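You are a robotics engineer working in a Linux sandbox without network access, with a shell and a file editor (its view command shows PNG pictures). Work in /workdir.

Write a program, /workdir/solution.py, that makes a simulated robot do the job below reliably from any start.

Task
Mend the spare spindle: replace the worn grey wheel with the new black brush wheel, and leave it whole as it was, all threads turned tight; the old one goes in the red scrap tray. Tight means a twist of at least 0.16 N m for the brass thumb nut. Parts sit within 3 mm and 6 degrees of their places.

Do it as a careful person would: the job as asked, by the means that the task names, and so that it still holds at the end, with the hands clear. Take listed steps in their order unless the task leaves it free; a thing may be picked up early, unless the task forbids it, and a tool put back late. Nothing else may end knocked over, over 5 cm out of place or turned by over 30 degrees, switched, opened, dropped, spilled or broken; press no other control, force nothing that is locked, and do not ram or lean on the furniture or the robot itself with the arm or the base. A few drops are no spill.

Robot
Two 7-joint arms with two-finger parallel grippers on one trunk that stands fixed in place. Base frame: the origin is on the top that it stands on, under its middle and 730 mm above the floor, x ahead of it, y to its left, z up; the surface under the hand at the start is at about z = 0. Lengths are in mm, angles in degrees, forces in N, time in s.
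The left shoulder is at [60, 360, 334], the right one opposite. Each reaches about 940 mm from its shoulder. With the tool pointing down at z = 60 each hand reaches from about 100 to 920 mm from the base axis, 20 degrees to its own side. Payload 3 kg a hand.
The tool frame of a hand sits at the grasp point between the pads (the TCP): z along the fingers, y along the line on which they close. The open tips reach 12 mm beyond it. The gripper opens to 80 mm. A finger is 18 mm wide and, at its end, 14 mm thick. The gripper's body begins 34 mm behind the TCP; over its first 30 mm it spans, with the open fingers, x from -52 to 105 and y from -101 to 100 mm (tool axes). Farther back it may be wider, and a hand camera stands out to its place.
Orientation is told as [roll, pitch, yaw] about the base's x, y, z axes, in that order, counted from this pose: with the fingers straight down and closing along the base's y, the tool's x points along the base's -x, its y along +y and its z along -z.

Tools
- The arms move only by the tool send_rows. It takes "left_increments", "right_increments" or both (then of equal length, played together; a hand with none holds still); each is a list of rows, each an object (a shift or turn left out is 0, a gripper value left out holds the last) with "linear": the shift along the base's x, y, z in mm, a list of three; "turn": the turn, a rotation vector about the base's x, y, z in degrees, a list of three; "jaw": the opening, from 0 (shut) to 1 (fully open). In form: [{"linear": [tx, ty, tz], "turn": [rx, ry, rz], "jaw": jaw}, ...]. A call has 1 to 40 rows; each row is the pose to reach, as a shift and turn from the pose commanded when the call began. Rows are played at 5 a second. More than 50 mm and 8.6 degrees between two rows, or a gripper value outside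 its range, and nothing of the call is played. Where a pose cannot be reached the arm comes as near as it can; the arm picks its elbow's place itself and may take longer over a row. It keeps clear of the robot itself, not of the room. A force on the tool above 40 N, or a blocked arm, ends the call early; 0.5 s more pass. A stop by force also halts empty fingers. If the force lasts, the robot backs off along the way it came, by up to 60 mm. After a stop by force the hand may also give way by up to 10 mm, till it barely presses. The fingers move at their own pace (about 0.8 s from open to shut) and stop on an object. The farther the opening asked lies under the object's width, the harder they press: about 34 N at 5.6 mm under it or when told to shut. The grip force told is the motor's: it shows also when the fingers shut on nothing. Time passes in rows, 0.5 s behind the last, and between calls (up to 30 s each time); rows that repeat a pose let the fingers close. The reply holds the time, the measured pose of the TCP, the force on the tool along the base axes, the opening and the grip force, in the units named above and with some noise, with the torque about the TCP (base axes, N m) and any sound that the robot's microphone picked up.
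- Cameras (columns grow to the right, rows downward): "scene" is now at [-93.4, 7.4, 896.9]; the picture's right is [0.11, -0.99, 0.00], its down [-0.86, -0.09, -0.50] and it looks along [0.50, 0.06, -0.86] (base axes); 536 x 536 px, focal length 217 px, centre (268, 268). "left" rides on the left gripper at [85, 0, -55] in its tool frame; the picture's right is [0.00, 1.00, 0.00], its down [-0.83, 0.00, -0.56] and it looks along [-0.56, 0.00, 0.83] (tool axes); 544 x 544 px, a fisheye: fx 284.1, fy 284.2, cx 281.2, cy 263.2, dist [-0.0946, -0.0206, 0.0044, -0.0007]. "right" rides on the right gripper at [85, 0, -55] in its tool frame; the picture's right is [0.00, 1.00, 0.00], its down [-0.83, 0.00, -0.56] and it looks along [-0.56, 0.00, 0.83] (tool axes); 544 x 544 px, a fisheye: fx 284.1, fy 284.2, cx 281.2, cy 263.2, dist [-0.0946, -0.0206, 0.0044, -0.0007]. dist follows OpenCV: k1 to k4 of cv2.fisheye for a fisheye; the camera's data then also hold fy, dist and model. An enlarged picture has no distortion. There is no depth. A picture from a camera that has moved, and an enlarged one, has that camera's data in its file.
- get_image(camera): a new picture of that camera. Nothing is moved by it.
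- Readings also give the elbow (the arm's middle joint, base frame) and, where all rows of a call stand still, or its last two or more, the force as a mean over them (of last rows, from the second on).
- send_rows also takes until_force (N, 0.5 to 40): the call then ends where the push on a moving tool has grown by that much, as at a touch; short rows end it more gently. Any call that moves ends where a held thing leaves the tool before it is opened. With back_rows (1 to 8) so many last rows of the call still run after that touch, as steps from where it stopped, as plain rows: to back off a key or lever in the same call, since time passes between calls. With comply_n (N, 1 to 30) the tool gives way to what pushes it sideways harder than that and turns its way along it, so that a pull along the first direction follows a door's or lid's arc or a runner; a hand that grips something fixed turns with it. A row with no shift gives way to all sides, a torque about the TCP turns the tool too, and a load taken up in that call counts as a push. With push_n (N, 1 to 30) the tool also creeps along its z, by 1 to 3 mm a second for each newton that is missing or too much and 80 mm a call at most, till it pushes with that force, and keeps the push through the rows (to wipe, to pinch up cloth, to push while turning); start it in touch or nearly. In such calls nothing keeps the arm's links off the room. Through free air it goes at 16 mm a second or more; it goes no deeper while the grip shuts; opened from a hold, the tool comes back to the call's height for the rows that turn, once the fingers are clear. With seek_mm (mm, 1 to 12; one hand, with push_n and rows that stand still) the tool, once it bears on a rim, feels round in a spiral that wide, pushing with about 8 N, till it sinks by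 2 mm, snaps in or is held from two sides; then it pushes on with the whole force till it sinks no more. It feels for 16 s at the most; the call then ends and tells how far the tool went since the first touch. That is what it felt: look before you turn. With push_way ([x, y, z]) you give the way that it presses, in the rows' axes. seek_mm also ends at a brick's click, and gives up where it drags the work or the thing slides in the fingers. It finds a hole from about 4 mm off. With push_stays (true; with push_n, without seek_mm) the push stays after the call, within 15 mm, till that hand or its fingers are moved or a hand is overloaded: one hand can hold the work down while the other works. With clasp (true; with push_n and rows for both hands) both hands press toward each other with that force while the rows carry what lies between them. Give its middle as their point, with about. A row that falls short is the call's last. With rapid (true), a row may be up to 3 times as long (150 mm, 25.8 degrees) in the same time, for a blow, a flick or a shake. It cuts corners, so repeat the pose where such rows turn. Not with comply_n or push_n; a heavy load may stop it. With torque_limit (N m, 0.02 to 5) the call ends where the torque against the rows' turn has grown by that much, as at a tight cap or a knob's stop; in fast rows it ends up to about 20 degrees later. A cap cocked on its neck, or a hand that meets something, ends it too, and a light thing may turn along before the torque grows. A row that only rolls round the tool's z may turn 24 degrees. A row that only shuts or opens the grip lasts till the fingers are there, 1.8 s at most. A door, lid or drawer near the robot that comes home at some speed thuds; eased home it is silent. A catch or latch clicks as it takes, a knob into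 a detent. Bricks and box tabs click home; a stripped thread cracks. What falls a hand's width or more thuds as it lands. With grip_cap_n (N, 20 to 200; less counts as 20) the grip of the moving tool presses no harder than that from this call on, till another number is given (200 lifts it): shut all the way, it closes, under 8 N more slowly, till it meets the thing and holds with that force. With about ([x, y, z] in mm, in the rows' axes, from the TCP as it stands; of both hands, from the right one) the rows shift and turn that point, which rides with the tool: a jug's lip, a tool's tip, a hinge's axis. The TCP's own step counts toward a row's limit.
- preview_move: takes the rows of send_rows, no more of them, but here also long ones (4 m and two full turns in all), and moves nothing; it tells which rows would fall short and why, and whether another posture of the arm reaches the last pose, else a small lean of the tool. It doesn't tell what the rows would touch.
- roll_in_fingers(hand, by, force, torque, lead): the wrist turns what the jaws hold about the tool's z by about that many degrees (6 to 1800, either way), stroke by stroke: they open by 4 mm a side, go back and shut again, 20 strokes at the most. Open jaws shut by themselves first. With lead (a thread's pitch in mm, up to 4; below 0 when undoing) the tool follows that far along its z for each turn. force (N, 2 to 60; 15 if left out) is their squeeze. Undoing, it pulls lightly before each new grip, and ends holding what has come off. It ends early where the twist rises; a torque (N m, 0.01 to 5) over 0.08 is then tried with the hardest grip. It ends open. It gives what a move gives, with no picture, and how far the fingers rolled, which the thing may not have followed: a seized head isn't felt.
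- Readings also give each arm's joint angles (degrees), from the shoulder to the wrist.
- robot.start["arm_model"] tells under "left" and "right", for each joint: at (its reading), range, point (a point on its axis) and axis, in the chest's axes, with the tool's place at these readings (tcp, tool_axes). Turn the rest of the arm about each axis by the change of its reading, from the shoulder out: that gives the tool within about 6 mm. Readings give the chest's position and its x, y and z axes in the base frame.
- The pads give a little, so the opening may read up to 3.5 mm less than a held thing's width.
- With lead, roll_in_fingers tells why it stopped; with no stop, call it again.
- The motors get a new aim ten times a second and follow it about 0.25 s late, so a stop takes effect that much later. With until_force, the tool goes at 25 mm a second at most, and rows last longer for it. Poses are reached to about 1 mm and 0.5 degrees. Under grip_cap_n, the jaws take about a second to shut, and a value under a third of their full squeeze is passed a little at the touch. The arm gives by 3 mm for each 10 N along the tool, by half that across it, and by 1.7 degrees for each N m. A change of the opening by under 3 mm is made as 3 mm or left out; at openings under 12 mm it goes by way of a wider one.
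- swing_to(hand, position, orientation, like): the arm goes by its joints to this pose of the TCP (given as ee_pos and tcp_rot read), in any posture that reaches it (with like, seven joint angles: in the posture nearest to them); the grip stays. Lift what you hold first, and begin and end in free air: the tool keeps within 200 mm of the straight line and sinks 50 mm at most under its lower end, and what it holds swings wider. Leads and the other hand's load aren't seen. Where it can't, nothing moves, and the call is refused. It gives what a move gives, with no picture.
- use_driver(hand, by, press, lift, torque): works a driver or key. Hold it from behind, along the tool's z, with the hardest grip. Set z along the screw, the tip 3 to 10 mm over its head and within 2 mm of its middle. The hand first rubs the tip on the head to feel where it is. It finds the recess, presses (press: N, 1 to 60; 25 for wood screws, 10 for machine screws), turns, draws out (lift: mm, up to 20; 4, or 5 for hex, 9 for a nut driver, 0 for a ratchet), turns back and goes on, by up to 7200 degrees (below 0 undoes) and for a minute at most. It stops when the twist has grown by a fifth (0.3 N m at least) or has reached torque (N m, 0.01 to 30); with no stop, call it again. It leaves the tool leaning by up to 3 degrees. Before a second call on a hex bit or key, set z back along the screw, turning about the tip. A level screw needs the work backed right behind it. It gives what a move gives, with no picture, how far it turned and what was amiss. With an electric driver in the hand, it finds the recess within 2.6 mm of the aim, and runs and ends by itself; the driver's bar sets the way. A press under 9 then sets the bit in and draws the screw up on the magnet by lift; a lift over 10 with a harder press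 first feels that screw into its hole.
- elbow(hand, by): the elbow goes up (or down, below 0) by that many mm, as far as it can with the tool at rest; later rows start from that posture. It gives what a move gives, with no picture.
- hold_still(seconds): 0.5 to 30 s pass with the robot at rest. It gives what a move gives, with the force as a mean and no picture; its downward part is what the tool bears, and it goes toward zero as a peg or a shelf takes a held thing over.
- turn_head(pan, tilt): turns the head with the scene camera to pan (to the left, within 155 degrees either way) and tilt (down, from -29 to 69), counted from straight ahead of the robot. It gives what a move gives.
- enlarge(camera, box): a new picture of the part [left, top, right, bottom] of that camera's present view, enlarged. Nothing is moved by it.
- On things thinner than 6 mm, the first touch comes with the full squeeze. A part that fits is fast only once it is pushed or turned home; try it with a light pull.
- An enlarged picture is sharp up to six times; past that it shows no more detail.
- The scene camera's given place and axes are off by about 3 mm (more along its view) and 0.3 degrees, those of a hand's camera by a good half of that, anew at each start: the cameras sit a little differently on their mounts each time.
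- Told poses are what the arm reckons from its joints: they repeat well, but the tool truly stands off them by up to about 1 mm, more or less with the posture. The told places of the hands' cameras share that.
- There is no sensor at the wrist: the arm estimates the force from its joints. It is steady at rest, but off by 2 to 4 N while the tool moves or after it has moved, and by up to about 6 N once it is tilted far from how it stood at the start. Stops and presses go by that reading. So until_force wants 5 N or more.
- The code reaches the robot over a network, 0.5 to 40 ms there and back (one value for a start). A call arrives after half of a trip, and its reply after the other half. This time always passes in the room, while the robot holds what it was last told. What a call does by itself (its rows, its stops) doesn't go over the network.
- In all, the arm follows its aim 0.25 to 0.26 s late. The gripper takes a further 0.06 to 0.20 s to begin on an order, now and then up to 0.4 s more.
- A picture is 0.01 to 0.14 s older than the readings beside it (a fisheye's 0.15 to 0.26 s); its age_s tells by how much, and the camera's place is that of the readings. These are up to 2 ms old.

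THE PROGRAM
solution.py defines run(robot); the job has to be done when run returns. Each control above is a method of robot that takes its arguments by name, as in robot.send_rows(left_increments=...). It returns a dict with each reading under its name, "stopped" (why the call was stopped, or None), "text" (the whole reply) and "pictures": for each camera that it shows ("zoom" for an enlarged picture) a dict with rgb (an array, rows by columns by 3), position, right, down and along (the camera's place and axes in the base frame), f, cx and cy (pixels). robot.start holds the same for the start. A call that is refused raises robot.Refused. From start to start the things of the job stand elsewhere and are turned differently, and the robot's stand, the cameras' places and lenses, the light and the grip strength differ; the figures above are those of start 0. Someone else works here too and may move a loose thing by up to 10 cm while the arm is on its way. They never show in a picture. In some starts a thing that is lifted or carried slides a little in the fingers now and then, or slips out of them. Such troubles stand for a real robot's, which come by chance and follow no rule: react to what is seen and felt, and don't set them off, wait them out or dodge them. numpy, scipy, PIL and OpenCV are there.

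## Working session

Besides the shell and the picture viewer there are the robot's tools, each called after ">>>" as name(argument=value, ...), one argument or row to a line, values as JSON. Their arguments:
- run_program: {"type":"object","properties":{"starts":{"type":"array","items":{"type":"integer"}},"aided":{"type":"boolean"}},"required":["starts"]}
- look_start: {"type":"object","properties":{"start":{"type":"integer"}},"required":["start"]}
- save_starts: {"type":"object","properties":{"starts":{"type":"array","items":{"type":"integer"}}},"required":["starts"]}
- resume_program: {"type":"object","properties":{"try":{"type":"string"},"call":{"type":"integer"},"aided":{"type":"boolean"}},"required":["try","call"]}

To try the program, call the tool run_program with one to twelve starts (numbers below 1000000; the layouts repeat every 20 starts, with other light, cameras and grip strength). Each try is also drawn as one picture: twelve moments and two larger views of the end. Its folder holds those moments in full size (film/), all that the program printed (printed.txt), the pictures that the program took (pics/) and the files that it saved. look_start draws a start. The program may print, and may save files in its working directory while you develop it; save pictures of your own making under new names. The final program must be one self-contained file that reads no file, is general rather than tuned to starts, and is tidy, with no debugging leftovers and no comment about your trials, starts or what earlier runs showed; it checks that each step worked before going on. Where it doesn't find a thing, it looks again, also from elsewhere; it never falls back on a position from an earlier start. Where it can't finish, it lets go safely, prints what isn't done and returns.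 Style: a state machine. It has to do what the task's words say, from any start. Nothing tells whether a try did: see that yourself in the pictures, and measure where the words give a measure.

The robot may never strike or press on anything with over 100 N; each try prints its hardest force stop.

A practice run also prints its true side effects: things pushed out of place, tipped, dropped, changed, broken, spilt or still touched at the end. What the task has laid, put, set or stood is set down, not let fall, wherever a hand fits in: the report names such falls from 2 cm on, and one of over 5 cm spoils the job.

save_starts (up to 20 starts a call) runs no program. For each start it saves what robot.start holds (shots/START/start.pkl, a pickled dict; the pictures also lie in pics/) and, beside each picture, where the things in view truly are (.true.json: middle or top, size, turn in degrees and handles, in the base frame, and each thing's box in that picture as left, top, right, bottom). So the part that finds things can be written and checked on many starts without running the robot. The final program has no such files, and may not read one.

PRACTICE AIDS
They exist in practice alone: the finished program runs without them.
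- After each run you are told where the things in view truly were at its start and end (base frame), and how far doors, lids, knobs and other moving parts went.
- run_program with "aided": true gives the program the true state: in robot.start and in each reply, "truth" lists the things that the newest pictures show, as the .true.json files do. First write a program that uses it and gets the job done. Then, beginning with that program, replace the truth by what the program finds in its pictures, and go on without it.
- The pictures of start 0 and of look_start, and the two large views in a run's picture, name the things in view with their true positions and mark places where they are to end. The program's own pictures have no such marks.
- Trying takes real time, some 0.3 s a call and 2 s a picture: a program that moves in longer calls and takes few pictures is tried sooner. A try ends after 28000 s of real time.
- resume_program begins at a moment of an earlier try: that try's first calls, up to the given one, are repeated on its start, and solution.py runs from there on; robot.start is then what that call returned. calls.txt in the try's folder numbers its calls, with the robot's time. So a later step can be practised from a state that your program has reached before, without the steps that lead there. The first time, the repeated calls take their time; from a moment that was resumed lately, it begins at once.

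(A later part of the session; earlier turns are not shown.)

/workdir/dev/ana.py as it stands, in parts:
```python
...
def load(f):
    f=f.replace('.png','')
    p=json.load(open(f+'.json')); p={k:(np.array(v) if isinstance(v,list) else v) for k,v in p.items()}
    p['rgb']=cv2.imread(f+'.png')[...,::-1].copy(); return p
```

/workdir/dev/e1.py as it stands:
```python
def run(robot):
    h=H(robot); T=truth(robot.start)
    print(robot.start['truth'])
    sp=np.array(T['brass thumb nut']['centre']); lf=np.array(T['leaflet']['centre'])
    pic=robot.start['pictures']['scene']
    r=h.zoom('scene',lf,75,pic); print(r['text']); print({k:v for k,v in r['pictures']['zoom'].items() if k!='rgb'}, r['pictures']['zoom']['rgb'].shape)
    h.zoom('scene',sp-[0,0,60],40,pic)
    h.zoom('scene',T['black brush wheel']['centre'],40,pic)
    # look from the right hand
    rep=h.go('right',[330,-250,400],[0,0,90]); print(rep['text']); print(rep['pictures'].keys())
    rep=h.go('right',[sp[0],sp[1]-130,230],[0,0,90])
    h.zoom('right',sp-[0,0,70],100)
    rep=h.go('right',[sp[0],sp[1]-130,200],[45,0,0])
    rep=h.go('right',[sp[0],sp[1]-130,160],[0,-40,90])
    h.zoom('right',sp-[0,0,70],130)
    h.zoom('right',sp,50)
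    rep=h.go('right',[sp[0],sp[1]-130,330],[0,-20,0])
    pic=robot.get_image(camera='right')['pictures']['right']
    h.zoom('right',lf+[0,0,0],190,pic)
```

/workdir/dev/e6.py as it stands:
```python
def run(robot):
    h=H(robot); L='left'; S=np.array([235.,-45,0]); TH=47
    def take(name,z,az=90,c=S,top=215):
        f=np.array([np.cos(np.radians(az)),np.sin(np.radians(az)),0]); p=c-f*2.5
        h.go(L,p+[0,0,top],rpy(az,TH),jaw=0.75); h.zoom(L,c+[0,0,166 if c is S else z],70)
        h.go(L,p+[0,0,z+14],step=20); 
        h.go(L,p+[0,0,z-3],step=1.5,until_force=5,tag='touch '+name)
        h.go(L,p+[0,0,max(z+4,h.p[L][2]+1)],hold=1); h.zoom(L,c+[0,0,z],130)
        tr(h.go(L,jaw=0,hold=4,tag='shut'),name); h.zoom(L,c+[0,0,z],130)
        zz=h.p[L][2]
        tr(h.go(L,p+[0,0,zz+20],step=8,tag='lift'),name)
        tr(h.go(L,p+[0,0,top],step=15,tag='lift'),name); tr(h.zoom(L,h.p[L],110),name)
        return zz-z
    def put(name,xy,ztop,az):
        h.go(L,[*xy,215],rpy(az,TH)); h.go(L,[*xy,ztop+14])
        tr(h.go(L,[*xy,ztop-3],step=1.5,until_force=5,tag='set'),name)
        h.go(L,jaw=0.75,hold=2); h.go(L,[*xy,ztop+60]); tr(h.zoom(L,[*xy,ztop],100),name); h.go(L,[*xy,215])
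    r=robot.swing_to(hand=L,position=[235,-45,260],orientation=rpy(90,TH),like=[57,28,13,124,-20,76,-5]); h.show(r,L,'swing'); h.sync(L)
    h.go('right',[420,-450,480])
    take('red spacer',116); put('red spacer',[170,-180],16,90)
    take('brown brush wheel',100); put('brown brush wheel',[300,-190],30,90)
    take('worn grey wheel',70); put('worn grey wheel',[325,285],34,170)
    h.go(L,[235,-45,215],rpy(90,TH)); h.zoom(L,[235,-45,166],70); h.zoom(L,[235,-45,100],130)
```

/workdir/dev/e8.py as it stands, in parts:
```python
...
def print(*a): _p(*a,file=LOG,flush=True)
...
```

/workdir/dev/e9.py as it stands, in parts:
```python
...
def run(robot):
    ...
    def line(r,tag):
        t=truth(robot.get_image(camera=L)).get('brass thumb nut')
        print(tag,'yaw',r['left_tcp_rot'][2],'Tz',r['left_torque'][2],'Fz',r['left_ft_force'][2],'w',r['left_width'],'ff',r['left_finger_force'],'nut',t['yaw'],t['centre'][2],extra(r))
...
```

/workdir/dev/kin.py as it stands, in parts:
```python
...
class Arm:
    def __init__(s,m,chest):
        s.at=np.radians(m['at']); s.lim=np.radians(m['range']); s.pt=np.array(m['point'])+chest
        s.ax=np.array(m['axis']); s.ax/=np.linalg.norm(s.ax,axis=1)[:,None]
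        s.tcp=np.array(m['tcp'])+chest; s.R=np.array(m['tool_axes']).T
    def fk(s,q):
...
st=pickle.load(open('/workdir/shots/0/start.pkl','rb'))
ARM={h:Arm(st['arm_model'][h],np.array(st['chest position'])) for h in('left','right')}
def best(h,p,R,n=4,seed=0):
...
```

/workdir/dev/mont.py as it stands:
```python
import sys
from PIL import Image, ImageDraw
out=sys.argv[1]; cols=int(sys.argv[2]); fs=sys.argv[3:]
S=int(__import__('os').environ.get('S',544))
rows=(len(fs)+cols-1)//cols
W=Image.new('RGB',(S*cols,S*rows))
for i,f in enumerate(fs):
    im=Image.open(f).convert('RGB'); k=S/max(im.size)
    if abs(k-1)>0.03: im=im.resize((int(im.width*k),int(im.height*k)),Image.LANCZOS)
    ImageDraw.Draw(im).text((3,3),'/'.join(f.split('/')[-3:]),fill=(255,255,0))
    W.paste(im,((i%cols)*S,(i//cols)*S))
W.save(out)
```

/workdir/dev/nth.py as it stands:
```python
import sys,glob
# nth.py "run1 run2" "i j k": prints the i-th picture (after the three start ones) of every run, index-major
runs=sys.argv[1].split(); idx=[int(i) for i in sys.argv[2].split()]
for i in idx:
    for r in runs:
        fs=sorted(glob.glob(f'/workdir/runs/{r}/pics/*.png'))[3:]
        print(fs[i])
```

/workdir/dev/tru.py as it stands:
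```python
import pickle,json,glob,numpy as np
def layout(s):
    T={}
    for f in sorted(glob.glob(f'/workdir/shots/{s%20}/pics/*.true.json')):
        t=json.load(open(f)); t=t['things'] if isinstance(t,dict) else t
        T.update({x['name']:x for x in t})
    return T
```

```bash
mkdir -p /workdir/src && cd /workdir && cat > src/a_facts.py <<'E'
"""Mend the spare spindle: the worn grey wheel goes in the scrap tray, the black one takes its place.

Lengths are in mm, angles in degrees, forces in N, and places in the robot's base frame.
"""
from dataclasses import dataclass, field

import cv2
import numpy as np
from scipy import ndimage, optimize, signal
from scipy.spatial.transform import Rotation


# ---------------------------------------------------------------------------- the things of the job

@dataclass(frozen=True)
class Colour:
    """A colour as logarithms of red/green, blue/green and brightness, less those of the table."""
    mean: tuple
    spread: tuple


TABLE = Colour((0.0, 0.0, 0.0), (0.06, 0.08, 2.0))
PAPER = Colour((0.14, 0.07, 0.3), (0.06, 0.08, 0.8))
BRASS = Colour((0.33, -0.9, 0.0), (0.18, 0.4, 1.0))
STEEL = Colour((0.13, 0.14, 0.0), (0.08, 0.1, 1.0))
WOOD = Colour((0.34, -0.27, 0.2), (0.1, 0.12, 0.5))
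CALICO = Colour((0.14, 0.05, 0.5), (0.08, 0.1, 0.35))
RED = Colour((0.85, 0.1, -0.5), (0.35, 0.2, 0.7))
BROWN_BRISTLE = Colour((0.55, -0.2, -0.7), (0.2, 0.25, 0.5))
GREY_BRISTLE = Colour((0.13, 0.1, -0.2), (0.1, 0.12, 0.5))
BLACK_BRISTLE = Colour((0.14, 0.12, -1.0), (0.12, 0.15, 0.4))

LEAN = 47.0             # leaning so far, the hand's body passes beside the shaft


@dataclass(frozen=True)
class Part:
    """A round part with a bore. The fingers hold its hub; a wheel has a wider disc under the hub."""
    name: str
    height: float
    hub: float          # radius
    hub_colour: Colour
    grip: float         # height of the TCP over the part's top while it is held
    lean: float = LEAN
    disc_colour: Colour = None

    @property
    def radius(self):
        return DISC_RADIUS if self.disc_colour else self.hub


DISC_RADIUS, DISC_DEPTH, BORE_RADIUS = 49.0, 12.0, 6.5
NUT = Part('brass thumb nut', 17.0, 17.7, BRASS, -3.0, lean=0.0)
FLANGE = Part('clamp flange', 9.0, 24.0, STEEL, 7.5)
MOP = Part('calico mop', 30.0, 21.0, WOOD, 4.5, disc_colour=CALICO)
SPACER = Part('red spacer', 16.0, 15.0, RED, 3.0)
BROWN = Part('brown brush wheel', 30.0, 21.0, WOOD, 4.5, disc_colour=BROWN_BRISTLE)
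GREY = Part('worn grey wheel', 30.0, 21.0, STEEL, 4.5, disc_colour=GREY_BRISTLE)
BLACK = Part('black brush wheel', 30.0, 21.0, WOOD, 4.5, disc_colour=BLACK_BRISTLE)
AS_FOUND = [GREY, BROWN, SPACER, MOP, FLANGE, NUT]
MENDED = [BLACK, BROWN, SPACER, MOP, FLANGE, NUT]

SHOULDER_Z, SHAFT_TIP_Z, SHAFT_RADIUS, NUT_TOP_Z, PITCH = 40.0, 166.0, 6.0, 172.6, 1.5
PLATE_HALF = (55.0, 75.0)
TRAY_HALF, TRAY_HEIGHT, TRAY_FLOOR = 80.0, 30.0, 4.0
LEAFLET_HALF, LEAFLET_DEPTH, LEAFLET_HEIGHT, LEAFLET_SLANT = 210.0, 193.0, 265.0, 134.0

CARRY_Z = 215.0         # a held part clears the shaft
SWING_Z = 340.0         # a swinging hand clears everything on the table


class Trouble(Exception):
    """A step did not work out as it should."""


class Slipped(Trouble):
    """The held part has left the fingers."""


# ---------------------------------------------------------------------------- geometry

UP = np.array([0.0, 0.0, 1.0])
FINGERS_DOWN = np.diag([-1.0, 1.0, -1.0])


def at(xy, z):
    """Points from their places on the table and their heights."""
    xy = np.asarray(xy, float)[..., :2]
    z = np.asarray(z, float)[..., None]
    shape = np.broadcast_shapes(xy.shape[:-1], z.shape[:-1])
    return np.concatenate([np.broadcast_to(xy, shape + (2,)), np.broadcast_to(z, shape + (1,))], -1)


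def heading(angle):
    """Level unit vectors."""
    angle = np.radians(angle)
    return np.stack([np.cos(angle), np.sin(angle), np.zeros_like(angle)], -1)


def tool_axes(azimuth, lean):
    """Tool axes, as columns, with the camera's side toward azimuth and the fingers leaning that way."""
    ahead, lean = heading(azimuth), np.radians(lean)
    z = ahead * np.sin(lean) - UP * np.cos(lean)
    x = ahead * np.cos(lean) + UP * np.sin(lean)
    return np.stack([x, np.cross(z, x), z], -1)


def turn_between(start, end):
    """Rotation vectors, in degrees about the base's axes."""
    change = end @ np.swapaxes(start, -1, -2)
    return Rotation.from_matrix(change.reshape(-1, 3, 3)).as_rotvec(degrees=True).reshape(change.shape[:-1])


def grip_place(xy, azimuth, lean):
    """Where the TCP stands when the lowest corner of the pads is abreast of an axis at xy."""
    return np.asarray(xy)[..., :2] - 2.5 * lean / LEAN * heading(azimuth)[..., :2]


def length(vectors):
    return np.linalg.norm(vectors, axis=-1)


def wrapped(angle):
    return (angle + 180.0) % 360.0 - 180.0

E
cat > src/c_plan.py <<'E'

# ---------------------------------------------------------------------------- the arms' reach

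class Arm:
    """Kinematics of one arm, for many postures at once."""

    HAND = np.array(            # balls in the tool frame: x, y, z, radius
        [[0, y, 0, 15] for y in (-36, 36)] + [[0, y, -62, 34] for y in (-72, -36, 0, 36, 72)]
        + [[-38, 0, -60, 24], [94, 0, -64, 24], [58, 0, -80, 18]]
        + [[0, 0, z, 48] for z in (-125, -170, -215, -260)], float)
    LINKS = [(3, 4, 0.0, 70), (3, 4, 0.25, 65), (3, 4, 0.5, 65), (3, 4, 0.75, 65), (3, 4, 1.0, 62),
             (4, 6, 0.5, 55)]   # balls between two joints: from, to, share of the way, radius
    WRIST_BULGE = 60.0

    def __init__(self, model, chest):
        self.zero = np.array(model['at'])
        self.low, self.high = np.array(model['range']).T
        self.points = np.array(model['point']) + chest
        self.axes = np.array(model['axis']) / length(model['axis'])[:, None]
        self.tcp = np.array(model['tcp']) + chest
        self.tool = np.array(model['tool_axes']).T
        self.shoulder = self.points[0, :2]
        self.radii = np.r_[self.HAND[:, 3], [link[3] for link in self.LINKS], 55, 55]

    def forward(self, joints):
        """TCP, tool axes, and a point and the axis of each joint."""
        turn, shift = np.tile(np.eye(3), (len(joints), 1, 1)), np.zeros((len(joints), 3))
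        points, axes = [], []
        for point, axis, angle in zip(self.points, self.axes, (joints - self.zero).T):
            points.append(turn @ point + shift)
            axes.append(turn @ axis)
            turn = turn @ Rotation.from_rotvec(angle[:, None] * axis, degrees=True).as_matrix()
            shift = points[-1] - turn @ point
        return turn @ self.tcp + shift, turn @ self.tool, np.stack(points, 1), np.stack(axes, 1)

    def solve(self, joints, position, tool, rounds, stiff=None):
        """The nearest joint angles for these poses, and by how many mm they miss them."""
        lever = 300.0
        for left in range(rounds, -1, -1):
            tcp, now, points, axes = self.forward(joints)
            error = np.hstack([(position - tcp) / lever, np.radians(turn_between(now, tool))])
            if left == 0:
                return joints, lever * length(error)
            effect = np.concatenate([np.cross(axes, tcp[:, None] - points) / lever, axes], 2)
            if stiff is not None:
                effect[:, stiff] = 0.0
            normal = np.swapaxes(effect, 1, 2) @ effect + 2e-3 * np.eye(6)
            step = np.degrees(effect @ np.linalg.solve(normal, error[..., None]))[..., 0]
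            joints = joints + step / np.maximum(1.0, np.abs(step).max(1, keepdims=True) / 25.0)

    def postures(self, position, tool, swivel):
        """Elbow-up joint angles for these poses, with the upper arm rolled by swivel."""
        joints = np.tile([0.0, 10.0, 0.0, 125.0, 0.0, 55.0, 0.0], (len(position), 1))
        joints[:, 2] = swivel
        wrist = (position - 150.0 * tool[..., 2])[:, :2] - self.shoulder
        joints[:, 0] = np.degrees(np.arctan2(wrist[:, 1], wrist[:, 0])) * np.sign(self.axes[0, 2]) - swivel
        _, now, _, axes = self.forward(joints)
        side = np.einsum('ij,ij->i', np.cross(now[..., 1], tool[..., 1]), axes[:, 6])
        joints[:, 6] = np.degrees(np.arctan2(side, np.einsum('ij,ij->i', now[..., 1], tool[..., 1])))
        joints, _ = self.solve(joints, position, tool, 16, stiff=2)
        middle = (self.low + self.high) / 2
        return middle + wrapped(joints - middle)

    def balls(self, joints):
        """Centres of the balls that wrap the hand, the wrist and the forearm."""
        tcp, tool, points, axes = self.forward(joints)
        hand = tcp[:, None] + np.einsum('nij,kj->nki', tool, self.HAND[:, :3])
        links = [points[:, a] + share * (points[:, b] - points[:, a]) for a, b, share, _ in self.LINKS]
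        links += [points[:, 5] + way * self.WRIST_BULGE * axes[:, 5] for way in (-1, 1)]
        return np.concatenate([hand, np.stack(links, 1)], 1)

    def margin(self, joints):
        return np.minimum(joints - self.low, self.high - joints).min(-1)


def off_post(points, xy, radius, top):
    """Distance from an upright cylinder that stands on the table."""
    return beyond(length(points[..., :2] - xy) - radius, points[..., 2] - top)


def off_box(points, xy, yaw, half, top):
    """Distance from a box that stands on the table."""
    offset = points - at(xy, 0.0)
    return beyond(beyond(np.abs(offset @ heading(yaw)) - half[0], np.abs(offset @ heading(yaw + 90.0)) - half[1]),
                  points[..., 2] - top)


def beyond(one, other):
    """Distance from a corner, given the distances beyond its two faces."""
    return np.hypot(np.maximum(one, 0), np.maximum(other, 0)) + np.minimum(np.maximum(one, other), 0)


@dataclass
class Bench:
    """What is known to be where."""
    spindle: np.ndarray = None
    tray: np.ndarray = None
    tray_yaw: float = 0.0
    leaflet: np.ndarray = None          # middle of its front foot
    leaflet_yaw: float = 0.0            # from its front to its back
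    far_edge: float = None
    left_edge: float = None
    right_edge: float = None
    stack: list = field(default_factory=lambda: list(AS_FOUND))
    loose: dict = field(default_factory=dict)       # part: the middle of its top

    def top_of(self, part):
        """Height of a part's top when it sits on the spindle."""
        if part is NUT:
            return NUT_TOP_Z
        order = AS_FOUND if part is GREY else MENDED
        return SHOULDER_Z + sum(p.height for p in order[:order.index(part) + 1])

    def off_spindle(self, points):
        wheels = max([self.top_of(p) for p in self.stack if p.disc_colour], default=SHOULDER_Z)
        return np.minimum.reduce([off_box(points, self.spindle, 0.0, PLATE_HALF, 20.0),
                                  off_post(points, self.spindle, DISC_RADIUS, wheels),
                                  off_post(points, self.spindle, FLANGE.hub, NUT_TOP_Z)])

    def off_tray(self, points):
        return off_box(points, self.tray, self.tray_yaw, (TRAY_HALF, TRAY_HALF), TRAY_HEIGHT)

    def off_leaflet(self, points):
        if self.leaflet is None:
            return np.full(points.shape[:-1], np.inf)
        back = heading(self.leaflet_yaw)
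        box = off_box(points, self.leaflet + back[:2] * LEAFLET_DEPTH / 2, self.leaflet_yaw,
                      (LEAFLET_DEPTH / 2, LEAFLET_HALF), LEAFLET_HEIGHT)
        face = (LEAFLET_SLANT * UP - LEAFLET_HEIGHT * back) / np.hypot(LEAFLET_SLANT, LEAFLET_HEIGHT)
        return np.maximum(box, (points - at(self.leaflet, 0.0)) @ face)

    def off_room(self, points):
        """Distance from the walls, the next bench and the leaflet."""
        return np.minimum.reduce([self.far_edge - points[..., 0], points[..., 1] - self.right_edge,
                                  beyond(self.left_edge - points[..., 1], points[..., 2] - LEAFLET_HEIGHT),
                                  self.off_leaflet(points)])

    def off_things(self, points, but=()):
        """Distance from the spindle, the tray and the loose parts, but for those that are named."""
        gaps = [off_post(points, top[:2], part.radius, top[2]) for part, top in self.loose.items() if part not in but]
        gaps += [off(points) for name, off in (('spindle', self.off_spindle), ('tray', self.off_tray))
                 if name not in but]
        return np.minimum.reduce(gaps + [np.full(points.shape[:-1], np.inf)])


@dataclass
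class Stance:
    """A way for one hand to work at a place."""
    side: str
    azimuth: float
    lean: float
    joints: np.ndarray      # over the place, at SWING_Z
    ease: float


class Planner:
    """Rates moves by their ease: 0 is touching or at a joint's stop, 1 is comfortable."""

    EASY_ANGLE, EASY_GAP, EASY_BODY_GAP, BEST_EASE, LEAST_EASE = 14.0, 25.0, 60.0, 1.6, 0.25
    MAST_RADIUS, COLUMN_RADIUS, COLUMN_TOP, FOOT_RADIUS, FOOT_TOP = 55.0, 70.0, 400.0, 95.0, 140.0

    def __init__(self, start, bench):
        chest = np.array(start['chest position'])
        self.arms = {side: Arm(start['arm_model'][side], chest) for side in ('left', 'right')}
        self.bench = bench

    def off_body(self, points):
        gaps = [off_post(points, np.zeros(2), self.MAST_RADIUS, np.inf)]
        for arm in self.arms.values():
            gaps += [off_post(points, arm.shoulder, self.COLUMN_RADIUS, self.COLUMN_TOP),
                     off_post(points, arm.shoulder, self.FOOT_RADIUS, self.FOOT_TOP)]
        return np.minimum.reduce(gaps)

    def trace(self, side, joints, path, but=(), load=0.0):
        """Follows poses (positions, tool axes) from these joint angles: their ease, and the last angles.

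        The hand may come near the things named in but; load is the radius of what it holds.
        """
        arm, bench = self.arms[side], self.bench
        ease = np.full(len(joints), self.BEST_EASE)
        for position, tool in path:
            joints, miss = arm.solve(joints, position, tool, 4)
            balls = arm.balls(joints)
            gap = np.minimum(bench.off_room(balls), bench.off_things(balls, but)) - arm.radii
            gap = np.minimum(gap.min(1), bench.off_room(position) - load)
            body_gap = (self.off_body(balls) - arm.radii).min(1)
            ease = np.minimum.reduce([ease, arm.margin(joints) / self.EASY_ANGLE, gap / self.EASY_GAP,
                                      body_gap / self.EASY_BODY_GAP, 2.0 - miss / 3.0])
        return ease, joints

    def stances(self, sides, xy, z, leans, but=(), near=None, turn=0.0):
        """Ways to come down on xy as far as z and to turn there, the best first.

        Of ways that are alike in ease, those with joint angles near the given ones come first.
        """
        azimuth, swivel = (a.ravel() for a in np.meshgrid(np.arange(-180.0, 180.0, 10.0), [-35.0, 0.0, 35.0, 70.0]))
        found = []
        for side in sides:
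            for lean in leans:
                place, tool = grip_place(xy, azimuth, lean), tool_axes(azimuth, lean)
                low = self.arms[side].postures(at(place, z), tool, swivel)
                ease, high = self.trace(side, low, [(at(place, h), tool) for h in np.linspace(z, SWING_Z, 5)], but)
                if turn:
                    round_it = [(at(place, z), tool_axes(azimuth + a, lean)) for a in np.linspace(0.0, turn, 10)]
                    ease = np.minimum(ease, self.trace(side, low, round_it, but)[0])
                cost = np.abs(swivel) / 300.0 + (0.0 if near is None else length(high - near) / 400.0)
                found += [(ease[i] - cost[i], Stance(side, azimuth[i], lean, high[i], ease[i]))
                          for i in np.flatnonzero(ease > self.LEAST_EASE)]
        return [stance for _, stance in sorted(found, key=lambda entry: -entry[0])]

    def carries(self, hand, part, places, azimuths, z, but=()):
        """Ease of carrying the held part to each of these places and azimuths, and of lowering it there."""
        goal = grip_place(places, azimuths, hand.lean)
        tool = tool_axes(azimuths, hand.lean)
        path = [(at(hand.aim[:2] + share * (goal - hand.aim[:2]), CARRY_Z),
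                 tool_axes(hand.azimuth + share * (azimuths - hand.azimuth), hand.lean))
                for share in np.linspace(0.0, 1.0, 7)[1:]]
        ease, over = self.trace(hand.side, np.tile(hand.joints, (len(goal), 1)), path, ('spindle', part), part.radius)
        for heights in (np.linspace(CARRY_Z, z, 4)[1:], [SWING_Z]):
            leg = [(at(goal, h), tool) for h in heights]
            ease = np.minimum(ease, self.trace(hand.side, over, leg, (part, *but), part.radius)[0])
        return ease

    def free_places(self, part):
        """Places on the table with room for this part, and how much room they leave."""
        bench = self.bench
        x, y = np.meshgrid(np.arange(150.0, bench.far_edge, 35.0), np.arange(bench.right_edge, bench.left_edge, 35.0))
        points = at(np.stack([x.ravel(), y.ravel()], 1), 0.0)
        room = np.minimum.reduce([bench.off_room(points) - 30.0, self.off_body(points) - 30.0,
                                  bench.off_things(points, (part,))]) - part.radius
        return points[room > 20.0, :2], room[room > 20.0]

    def parkings(self, hand, part):
        """Places and azimuths at which the held part can be set down, the best first."""
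        places, room = self.free_places(part)
        reach = length(places - self.arms['left'].shoulder)
        cost = length(places - self.bench.spindle) / 500.0 + np.abs(reach - 480.0) / 500.0 - np.minimum(room, 60.0) / 80.0
        index, turn = (a.ravel() for a in np.meshgrid(np.argsort(cost)[:90], np.arange(-120.0, 121.0, 30.0)))
        ease = self.carries(hand, part, places[index], hand.azimuth + turn, part.height + part.grip)
        order = np.argsort(cost[index] + np.abs(turn) / 400.0 - ease)
        return [(places[index[i]], hand.azimuth + turn[i]) for i in order if ease[i] > self.LEAST_EASE]

E
cat > dev/tplan.py <<'E'
import sys,pickle,time,types; sys.path.insert(0,'/workdir/dev')
from tru import *
exec(open('/workdir/src/a_facts.py').read()+open('/workdir/src/c_plan.py').read())
np.set_printoptions(precision=0,suppress=True,linewidth=200)
def bench_of(s):
    T=layout(s); b=Bench(); b.spindle=np.array(T['brass thumb nut']['centre'][:2]); b.tray=np.array(T['spindle scrap']['top'][:2])
    L=T['leaflet']; b.leaflet_yaw=L['yaw']+90; b.leaflet=np.array(L['centre'][:2])-96.5*heading(b.leaflet_yaw)[:2]
    b.far_edge=b.spindle[0]+455; b.left_edge=b.spindle[1]+625; b.right_edge=b.spindle[1]-620
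    b.loose[BLACK]=at(T['black brush wheel']['centre'],30); return b
def d(st,n=1): return ' | '.join('%s az%d l%d e%.2f q%s'%(s.side[0],s.azimuth,s.lean,s.ease,s.joints) for s in st[:n]) or 'NONE'
if __name__=='__main__':
  for s in range(20):
    st=pickle.load(open(f'/workdir/shots/{s}/start.pkl','rb')); b=bench_of(s); P=Planner(st,b); t=time.time()
    n=P.stances(['left'],b.spindle,170,[0],('spindle',),turn=270)
    w=P.stances(['left'],b.spindle,74,[LEAN],('spindle',))
    b.stack=[]
    k=P.stances(['left'],b.loose[BLACK],34,[LEAN],(BLACK,)); k2=P.stances(['left','right'],b.loose[BLACK],34,[LEAN,25,0],(BLACK,))
    print(s,b.spindle,'nut',d(n),' tilt',d(w),'\n     black',b.loose[BLACK][:2],d(k),' any',d(k2),'%.1fs'%(time.time()-t))
E
python3 dev/tplan.py
```

```text
0 [185. -45.] nut NONE  tilt l az-180 l47 e1.60 q[ 58.  -7.  -2. 128.  37.  90.  45.] 
     black [ 199. -290.] l az170 l47 e0.42 q[ 66.  39.   0.  64.  38. 104.  56.]  any l az170 l47 e0.42 q[ 66.  39.   0.  64.  38. 104.  56.] 0.5s
1 [285.   5.] nut l az-50 l0 e1.35 q[  58.  -22.    0.  141.    0.   62. -172.]  tilt l az-130 l47 e1.60 q[ 43. -22.  -3. 146.  52.  67.  64.] 
     black [ 191. -198.] l az-180 l47 e1.19 q[ 65.  16.  -2. 100.  41.  90.  53.]  any l az-180 l47 e1.19 q[ 65.  16.  -2. 100.  41.  90.  53.] 0.5s
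2 [235. -45.] nut l az-50 l0 e0.59 q[  67.  -19.   -0.  137.    0.   61. -163.]  tilt l az-180 l47 e1.60 q[ 53.  -1.  -2. 122.  34.  93.  42.] 
     black [ 266. -331.] l az-140 l47 e1.28 q[68. 26. -5. 90. 55. 64. 78.]  any l az-140 l47 e1.28 q[68. 26. -5. 90. 55. 64. 78.] 0.6s
3 [ 285. -145.] nut l az-90 l0 e1.60 q[ -17.   30.   93.  115.  -32.   70. -181.]  tilt l az-180 l47 e1.60 q[53. 17. -1. 97. 36. 97. 46.] 
     black [ 403. -383.] l az-130 l47 e0.90 q[59. 47. -4. 56. 52. 70. 91.]  any r az-180 l25 e1.60 q[ -4. -20.   0. 136.  -1.  89.  -3.] 0.6s
4 [285. -95.] nut l az-60 l0 e1.39 q[  64.   -7.    0.  126.   -0.   61. -176.]  tilt l az-180 l47 e1.60 q[ 51.  10.  -1. 107.  34.  96.  43.] 
     black [ 297. -279.] l az170 l47 e1.60 q[ 57.  56.   2.  36.  36. 118.  58.]  any l az170 l47 e1.60 q[ 57.  56.   2.  36.  36. 118.  58.] 0.6s
5 [235.   5.] nut l az-80 l0 e0.75 q[  94.  -31.  -28.  144.  -15.   64. -183.]  tilt l az-140 l47 e1.47 q[ 47. -25.  -3. 148.  49.  71.  62.] 
     black [ 246. -148.] l az100 l47 e1.12 q[ 44.  39.  43.  70. -22. 127.   6.]  any l az150 l25 e1.36 q[ 66.  11.  -2. 101.  14.  89.  32.] 1.0s
6 [ 235. -195.] nut l az-90 l0 e1.12 q[  -2.   36.   88.  108.  -38.   74. -172.]  tilt l az-180 l47 e1.60 q[60. 19. -1. 95. 39. 94. 51.] 
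     black [ 307. -368.] l az-150 l47 e1.11 q[62. 43. -3. 62. 50. 80. 79.]  any r az140 l47 e1.37 q[-14. -25.  -3. 144.  16. 105.  22.] 0.7s
7 [285. -95.] nut l az-70 l0 e1.39 q[  64.   -7.   -0.  126.    0.   61. -186.]  tilt l az-130 l47 e1.60 q[ 54. -10.  -3. 135.  56.  59.  69.] 
     black [ 246. -263.] l az160 l47 e1.28 q[ 62.  47.   1.  50.  33. 117.  49.]  any l az160 l47 e1.28 q[ 62.  47.   1.  50.  33. 117.  49.] 0.7s
8 [235. -45.] nut l az-50 l0 e0.59 q[  67.  -19.   -0.  138.   -0.   61. -163.]  tilt l az-180 l47 e1.60 q[ 53.  -1.  -2. 122.  34.  93.  42.] 
     black [ 275. -321.] l az-150 l47 e1.43 q[64. 29. -4. 83. 51. 75. 74.]  any l az-150 l47 e1.43 q[64. 29. -4. 83. 51. 75. 74.] 0.7s
9 [285.   5.] nut l az-50 l0 e1.35 q[  58.  -22.   -0.  141.    0.   62. -172.]  tilt l az-180 l47 e1.60 q[ 44.  -2.  -2. 121.  30.  97.  36.] 
     black [ 205. -136.] l az140 l47 e1.07 q[ 65.  22.  -0.  88.  20. 113.  26.]  any l az140 l47 e1.07 q[ 65.  22.  -0.  88.  20. 113.  26.] 0.7s
10 [ 285. -145.] nut l az-90 l0 e1.60 q[ -17.   30.   94.  115.  -32.   70. -182.]  tilt l az-180 l47 e1.60 q[53. 17. -1. 98. 36. 97. 46.] 
     black [ 289. -499.] NONE  any r az-180 l47 e1.60 q[-22. -20.   2. 139. -14. 105. -18.] 0.6s
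11 [285. -95.] nut l az-70 l0 e1.39 q[  64.   -7.   -0.  126.   -0.   61. -186.]  tilt l az-180 l47 e1.60 q[ 51.  10.  -1. 107.  34.  96.  43.] 
     black [ 278. -286.] l az170 l47 e1.60 q[ 59.  52.   2.  42.  37. 115.  57.]  any l az170 l47 e1.60 q[ 59.  52.   2.  42.  37. 115.  57.] 0.6s
12 [235.   5.] nut l az-60 l0 e0.75 q[  94.  -31.  -28.  144.  -15.   64. -163.]  tilt l az-180 l47 e1.60 q[ 49.  -8.  -2. 129.  32.  94.  39.] 
     black [ 111. -218.] l az-150 l47 e0.36 q[ 79.   2.  -5. 122.  57.  58.  71.]  any l az-150 l47 e0.36 q[ 79.   2.  -5. 122.  57.  58.  71.] 0.5s
13 [285. -95.] nut l az-60 l0 e1.39 q[  64.   -7.   -0.  126.    0.   61. -176.]  tilt l az-180 l47 e1.60 q[ 51.  10.  -1. 107.  34.  96.  43.] 
     black [ 266. -272.] l az160 l47 e1.55 q[ 60.  59.   3.  30.  33. 124.  53.]  any l az160 l47 e1.55 q[ 60.  59.   3.  30.  33. 124.  53.] 0.6s
14 [235. -45.] nut l az-50 l0 e0.59 q[  67.  -19.   -0.  137.   -0.   61. -163.]  tilt l az-150 l47 e1.60 q[ 52. -14.  -3. 137.  48.  74.  58.] 
     black [ 267. -194.] l az140 l47 e1.30 q[ 62.  42.   1.  57.  19. 124.  27.]  any l az140 l47 e1.30 q[ 62.  42.   1.  57.  19. 124.  27.] 0.6s
15 [235. -45.] nut l az-80 l0 e0.59 q[  67.  -19.    0.  137.    0.   61. -193.]  tilt l az-180 l47 e1.60 q[ 53.  -1.  -2. 122.  34.  93.  42.] 
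     black [ 272. -266.] l az-150 l47 e0.95 q[63. 20. -4. 97. 51. 73. 69.]  any r az-140 l47 e1.40 q[ 29. -24.   1. 143.  -7. 108.  -9.] 0.8s
16 [185. -45.] nut NONE  tilt l az-180 l47 e1.60 q[ 58.  -7.  -2. 128.  37.  90.  45.] 
     black [ 234. -224.] l az150 l47 e0.95 q[ 63.  40.   1.  61.  27. 118.  38.]  any r az-120 l47 e1.13 q[ 46. -27.   2. 145.  -9. 108. -12.] 0.7s
17 [ 235. -195.] nut l az-90 l0 e1.12 q[  -2.   36.   88.  108.  -38.   74. -172.]  tilt l az-180 l47 e1.60 q[60. 19. -1. 95. 39. 94. 51.] 
     black [ 337. -343.] NONE  any l az-160 l25 e1.33 q[63. 46. -1. 50. 26. 88. 80.] 0.8s
18 [235. -45.] nut l az-80 l0 e0.59 q[  67.  -19.    0.  137.    0.   61. -193.]  tilt l az-180 l47 e1.60 q[ 53.  -1.  -2. 122.  34.  93.  42.] 
     black [ 280. -274.] l az-140 l47 e1.20 q[ 25.  22.  41. 102.  39.  56.  81.]  any r az-130 l47 e1.27 q[ 31. -25.   2. 144. -12. 107. -16.] 0.8s
19 [ 285. -145.] nut l az-90 l0 e1.60 q[ -17.   30.   94.  115.  -32.   70. -181.]  tilt l az-130 l47 e1.60 q[ 58.  -3.  -4. 128.  57.  57.  71.] 
     black [ 252. -357.] l az-160 l47 e0.68 q[65. 40. -2. 65. 48. 84. 74.]  any r az-180 l47 e0.93 q[  1. -31.  -0. 148.   0. 110.   0.] 0.7s
```

```bash
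cd /workdir && cat > dev/e10.py <<'E'
import re
def rpy_of(R): return list(Rotation.from_matrix(R@FINGERS_DOWN).as_euler('xyz',degrees=True))
def run(robot):
    b=Bench(); P=Planner(robot.start,b)
    def rest(side): return robot.swing_to(hand=side,position=[430,400 if side=='left' else -400,470],orientation=[0,0,0],like=[0,-25,0,125,0,80,0])
    rest('left'); rest('right')
    cases=[]
    for az,lean in((180,47),(140,47),(100,47),(-140,47),(0,0),(90,0),(180,0),(-90,0)):
        cases+=[('left',(330,-230),(60,-360),az,lean,60),('left',(330,0),(0,0),az,lean,170),('left',(330,-190),(30,-190),az,lean,35)]
    for az,lean in((180,47),(-140,47),(-100,47),(180,0),(180,25)):
        cases+=[('right',(380,-200),(60,-220),az,lean,35)]
    for side,a,z2,az,lean,z in cases:
        if side=='right': rest('left')
        arm=P.arms[side]; a=np.array(a,float); z2=np.array(z2,float); R=tool_axes(np.array([az*1.]),lean)
        q=arm.postures(at(a,SWING_Z)[None],R,np.array([0.]))
        try: r=robot.swing_to(hand=side,position=list(at(a,SWING_Z)),orientation=rpy_of(R[0]),like=list(q[0]))
        except robot.Refused as e: print(side,a,az,lean,'refused',str(e)[:90]); continue
        q=np.array([r[side+'_joint angles']]); pts=[at(a,h) for h in np.linspace(SWING_Z,z,4)[1:]]+[at(a+(z2-a)*s,z) for s in np.linspace(0,1,31)[1:]]
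        t=robot.preview_move(**{side+'_increments':[{'linear':list(p-at(a,SWING_Z))} for p in pts]})['text']
        m=re.search(r'row (\d+): ([^;]*);',t); k=int(m.group(1))-1 if m else len(pts)-1
        for p in pts[:k+1]: q,miss=arm.solve(q,p[None],R,6)
        B=arm.balls(q)[0]; G={'mast':length(B[:,:2])-arm.radii}
        for s,A in P.arms.items(): G[s[0]+'col']=off_post(B,A.shoulder,0,340)-arm.radii
        print(side[0],az,lean,'at',pts[k].round(),m and m.group(2)[-26:],{n:(int(g.argmin()),int(g.min()),int(B[g.argmin(),2])) for n,g in G.items() if g.min()<160},'q',q[0].round().astype(int).tolist())
E
cat src/a_facts.py src/c_plan.py dev/e10.py > solution.py
```

```text
(no output)
```

>>> run_program(
  starts=[3],
  aided=true,
)

```text
start 3: the program ran to its end; ended at 67 s after 61 calls; force stops 0; side effects: none; picture: runs/013_start3/film.png
truly, at the start (base frame, mm): black brush wheel middle [403.0, -383.0, 15.0], turned 179.0 degrees; brown brush wheel middle [285.0, -145.0, 85.0], turned -90.0 degrees; calico mop middle [285.0, -145.0, 131.0], turned -90.0 degrees; clamp flange middle [285.0, -145.0, 151.0], turned -90.0 degrees; brass thumb nut middle [285.0, -145.0, 164.0], turned -90.0 degrees; worn grey wheel middle [285.0, -145.0, 55.0], turned -90.0 degrees; spindle scrap top [375.0, 185.0, 4.0], turned -90.0 degrees; red scrap tray middle [375.0, 185.0, 15.0], turned -90.0 degrees; leaflet middle [619.0, -228.0, 133.0], turned -93.0 degrees
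truly, at the end (base frame, mm): black brush wheel middle [403.0, -383.0, 15.0], turned 179.0 degrees; brown brush wheel middle [285.0, -145.0, 85.0], turned -90.0 degrees; calico mop middle [285.0, -145.0, 131.0], turned -90.0 degrees; clamp flange middle [285.0, -145.0, 151.0], turned -90.0 degrees; brass thumb nut middle [285.0, -145.0, 164.0], turned -90.0 degrees; worn grey wheel middle [285.0, -145.0, 55.0], turned -90.0 degrees; spindle scrap top [375.0, 185.0, 4.0], turned -90.0 degrees; leaflet middle [619.0, -228.0, 133.0], turned -93.0 degrees
47 at [ 168. -308.   60.] ould meet the robot's body {'mast': (15, 112, 440), 'rcol': (8, 79, 172)} q [65, 44, 11, 102, 71, 38, 52]
l -140 47 at [  0.   0. 170.] ould meet the robot's body {'mast': (8, -6, 282), 'lcol': (21, 141, 330)} q [65, -17, 29, 168, 104, 41, 41]
l -140 47 at [  30. -190.   35.] None {'mast': (21, 19, 215), 'rcol': (2, 118, 77)} q [64, 35, 24, 126, 101, 26, 25]
l 0 0 at [ 195. -295.   60.] ould meet the robot's body {'mast': (15, 77, 450), 'rcol': (7, 92, 120)} q [74, 43, 5, 98, -5, 39, -99]
l 0 0 at [ 33.   0. 170.] ould meet the robot's body {'mast': (7, -18, 230)} q [73, -15, 23, 162, 11, 32, -94]
l 0 0 at [ 150. -190.   35.] ould meet the robot's body {'mast': (16, 51, 400), 'rcol': (6, 98, 97)} q [81, 32, 0, 124, 0, 24, -100]
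l 90 0 at [ 231. -278.   60.] ould meet the robot's body {'mast': (15, 84, 454), 'rcol': (2, 94, 122)} q [76, 41, -1, 101, 1, 38, -15]
l 90 0 at [ 88.   0. 170.] ould meet the robot's body {'mast': (2, -18, 232)} q [70, -15, 17, 163, 8, 32, -10]
l 90 0 at [  70. -190.   35.] m would meet the other arm {'mast': (16, 3, 401), 'rcol': (7, 108, 95)} q [88, 31, 1, 125, -1, 23, 0]
l 180 0 at [ 231. -278.   60.] ould meet the robot's body {'mast': (15, 87, 454), 'rcol': (8, 88, 124)} q [75, 41, 0, 101, 0, 38, 75]
l 180 0 at [ 88.   0. 170.] ould meet the robot's body {'mast': (8, -17, 234)} q [70, -15, 18, 163, 9, 32, 80]
l 180 0 at [ 150. -190.   35.] ould meet the robot's body {'mast': (16, 56, 400), 'rcol': (2, 98, 97)} q [79, 32, 2, 124, -2, 24, 82]
l -90 0 at [ 231. -278.   60.] ould meet the robot's body {'mast': (15, 95, 454), 'rcol': (6, 94, 122)} q [72, 41, 3, 101, -4, 38, -193]
l -90 0 at [ 88.   0. 170.] ould meet the robot's body {'mast': (6, -18, 232)} q [97, -15, -13, 163, -6, 32, -180]
l -90 0 at [ 150. -190.   35.] ould meet the robot's body {'mast': (16, 57, 400), 'rcol': (8, 93, 99)} q [78, 32, 2, 124, -3, 24, -187]
r 180 47 at [ 124. -216.   35.] ould meet the robot's body {'rcol': (2, 96, 77)} q [23, 12, 18, 171, 39, 43, 2]
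r -140 47 at [  81. -219.   35.] ould meet the robot's body {'mast': (6, 117, 77), 'rcol': (8, 106, 147)} q [32, 14, 29, 170, 14, 43, 8]
r -100 47 at [  60. -220.   35.] None {'mast': (13, 50, 212), 'rcol': (8, 98, 147)} q [56, 14, 25, 168, -5, 47, 8]
r 180 0 at [ 167. -213.   35.] ould meet the robot's body {'rcol': (18, 31, 241)} q [43, 9, 13, 189, 7, -18, 50]
r 180 25 at [ 145. -215.   35.] end (1 is at the shoulder) {'rcol': (20, 71, 259)} q [32, 3, 25, 178, 57, 23, -1]
```

```bash
cd /workdir && head -10 runs/013_start3/printed.txt
```

```text
l 180 47 at [ 168. -308.   60.] ould meet the robot's body {'mast': (14, 123, 447), 'rcol': (8, 80, 172)} q [66, 55, 6, 78, 41, 71, 48]
l 180 47 at [  0.   0. 170.] ould meet the robot's body {'mast': (8, -6, 282)} q [65, -6, 17, 156, 61, 58, 35]
l 180 47 at [ 110. -190.   35.] ould meet the robot's body {'mast': (15, 112, 450), 'rcol': (2, 102, 77)} q [66, 40, 8, 112, 49, 57, 35]
left [ 330. -230.] 140 47 refused it found no way there; nothing moved
l 140 47 at [  0.   0. 170.] ould meet the robot's body {'mast': (8, -6, 282)} q [67, 6, 17, 140, 31, 74, 25]
left [ 330. -190.] 140 47 refused it found no way there; nothing moved
left [ 330. -230.] 100 47 refused it found no way there; nothing moved
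l 100 47 at [ 77.   0. 170.] m would meet the other arm {'mast': (2, 24, 212), 'rcol': (13, 131, 347)} q [71, 13, 15, 129, 2, 85, 6]
left [ 330. -190.] 100 47 refused it found no way there; nothing moved
l -140 47 at [ 168. -308.   60.] ould meet the robot's body {'mast': (15, 112, 440), 'rcol': (8, 79, 172)} q [65, 44, 11, 102, 71, 38, 52]
```

```bash
cd /workdir && ls runs/013_start3/film; S=800 python3 dev/mont.py pics/m.png 2 runs/013_start3/film/$(ls runs/013_start3/film | tail -1) $(python3 dev/nth.py "010_start0" "7") 
```

```text
00_0s.png
01_5s.png
02_11s.png
03_17s.png
04_24s.png
05_30s.png
06_30s.png
07_37s.png
08_47s.png
09_57s.png
10_62s.png
11_67s.png
```

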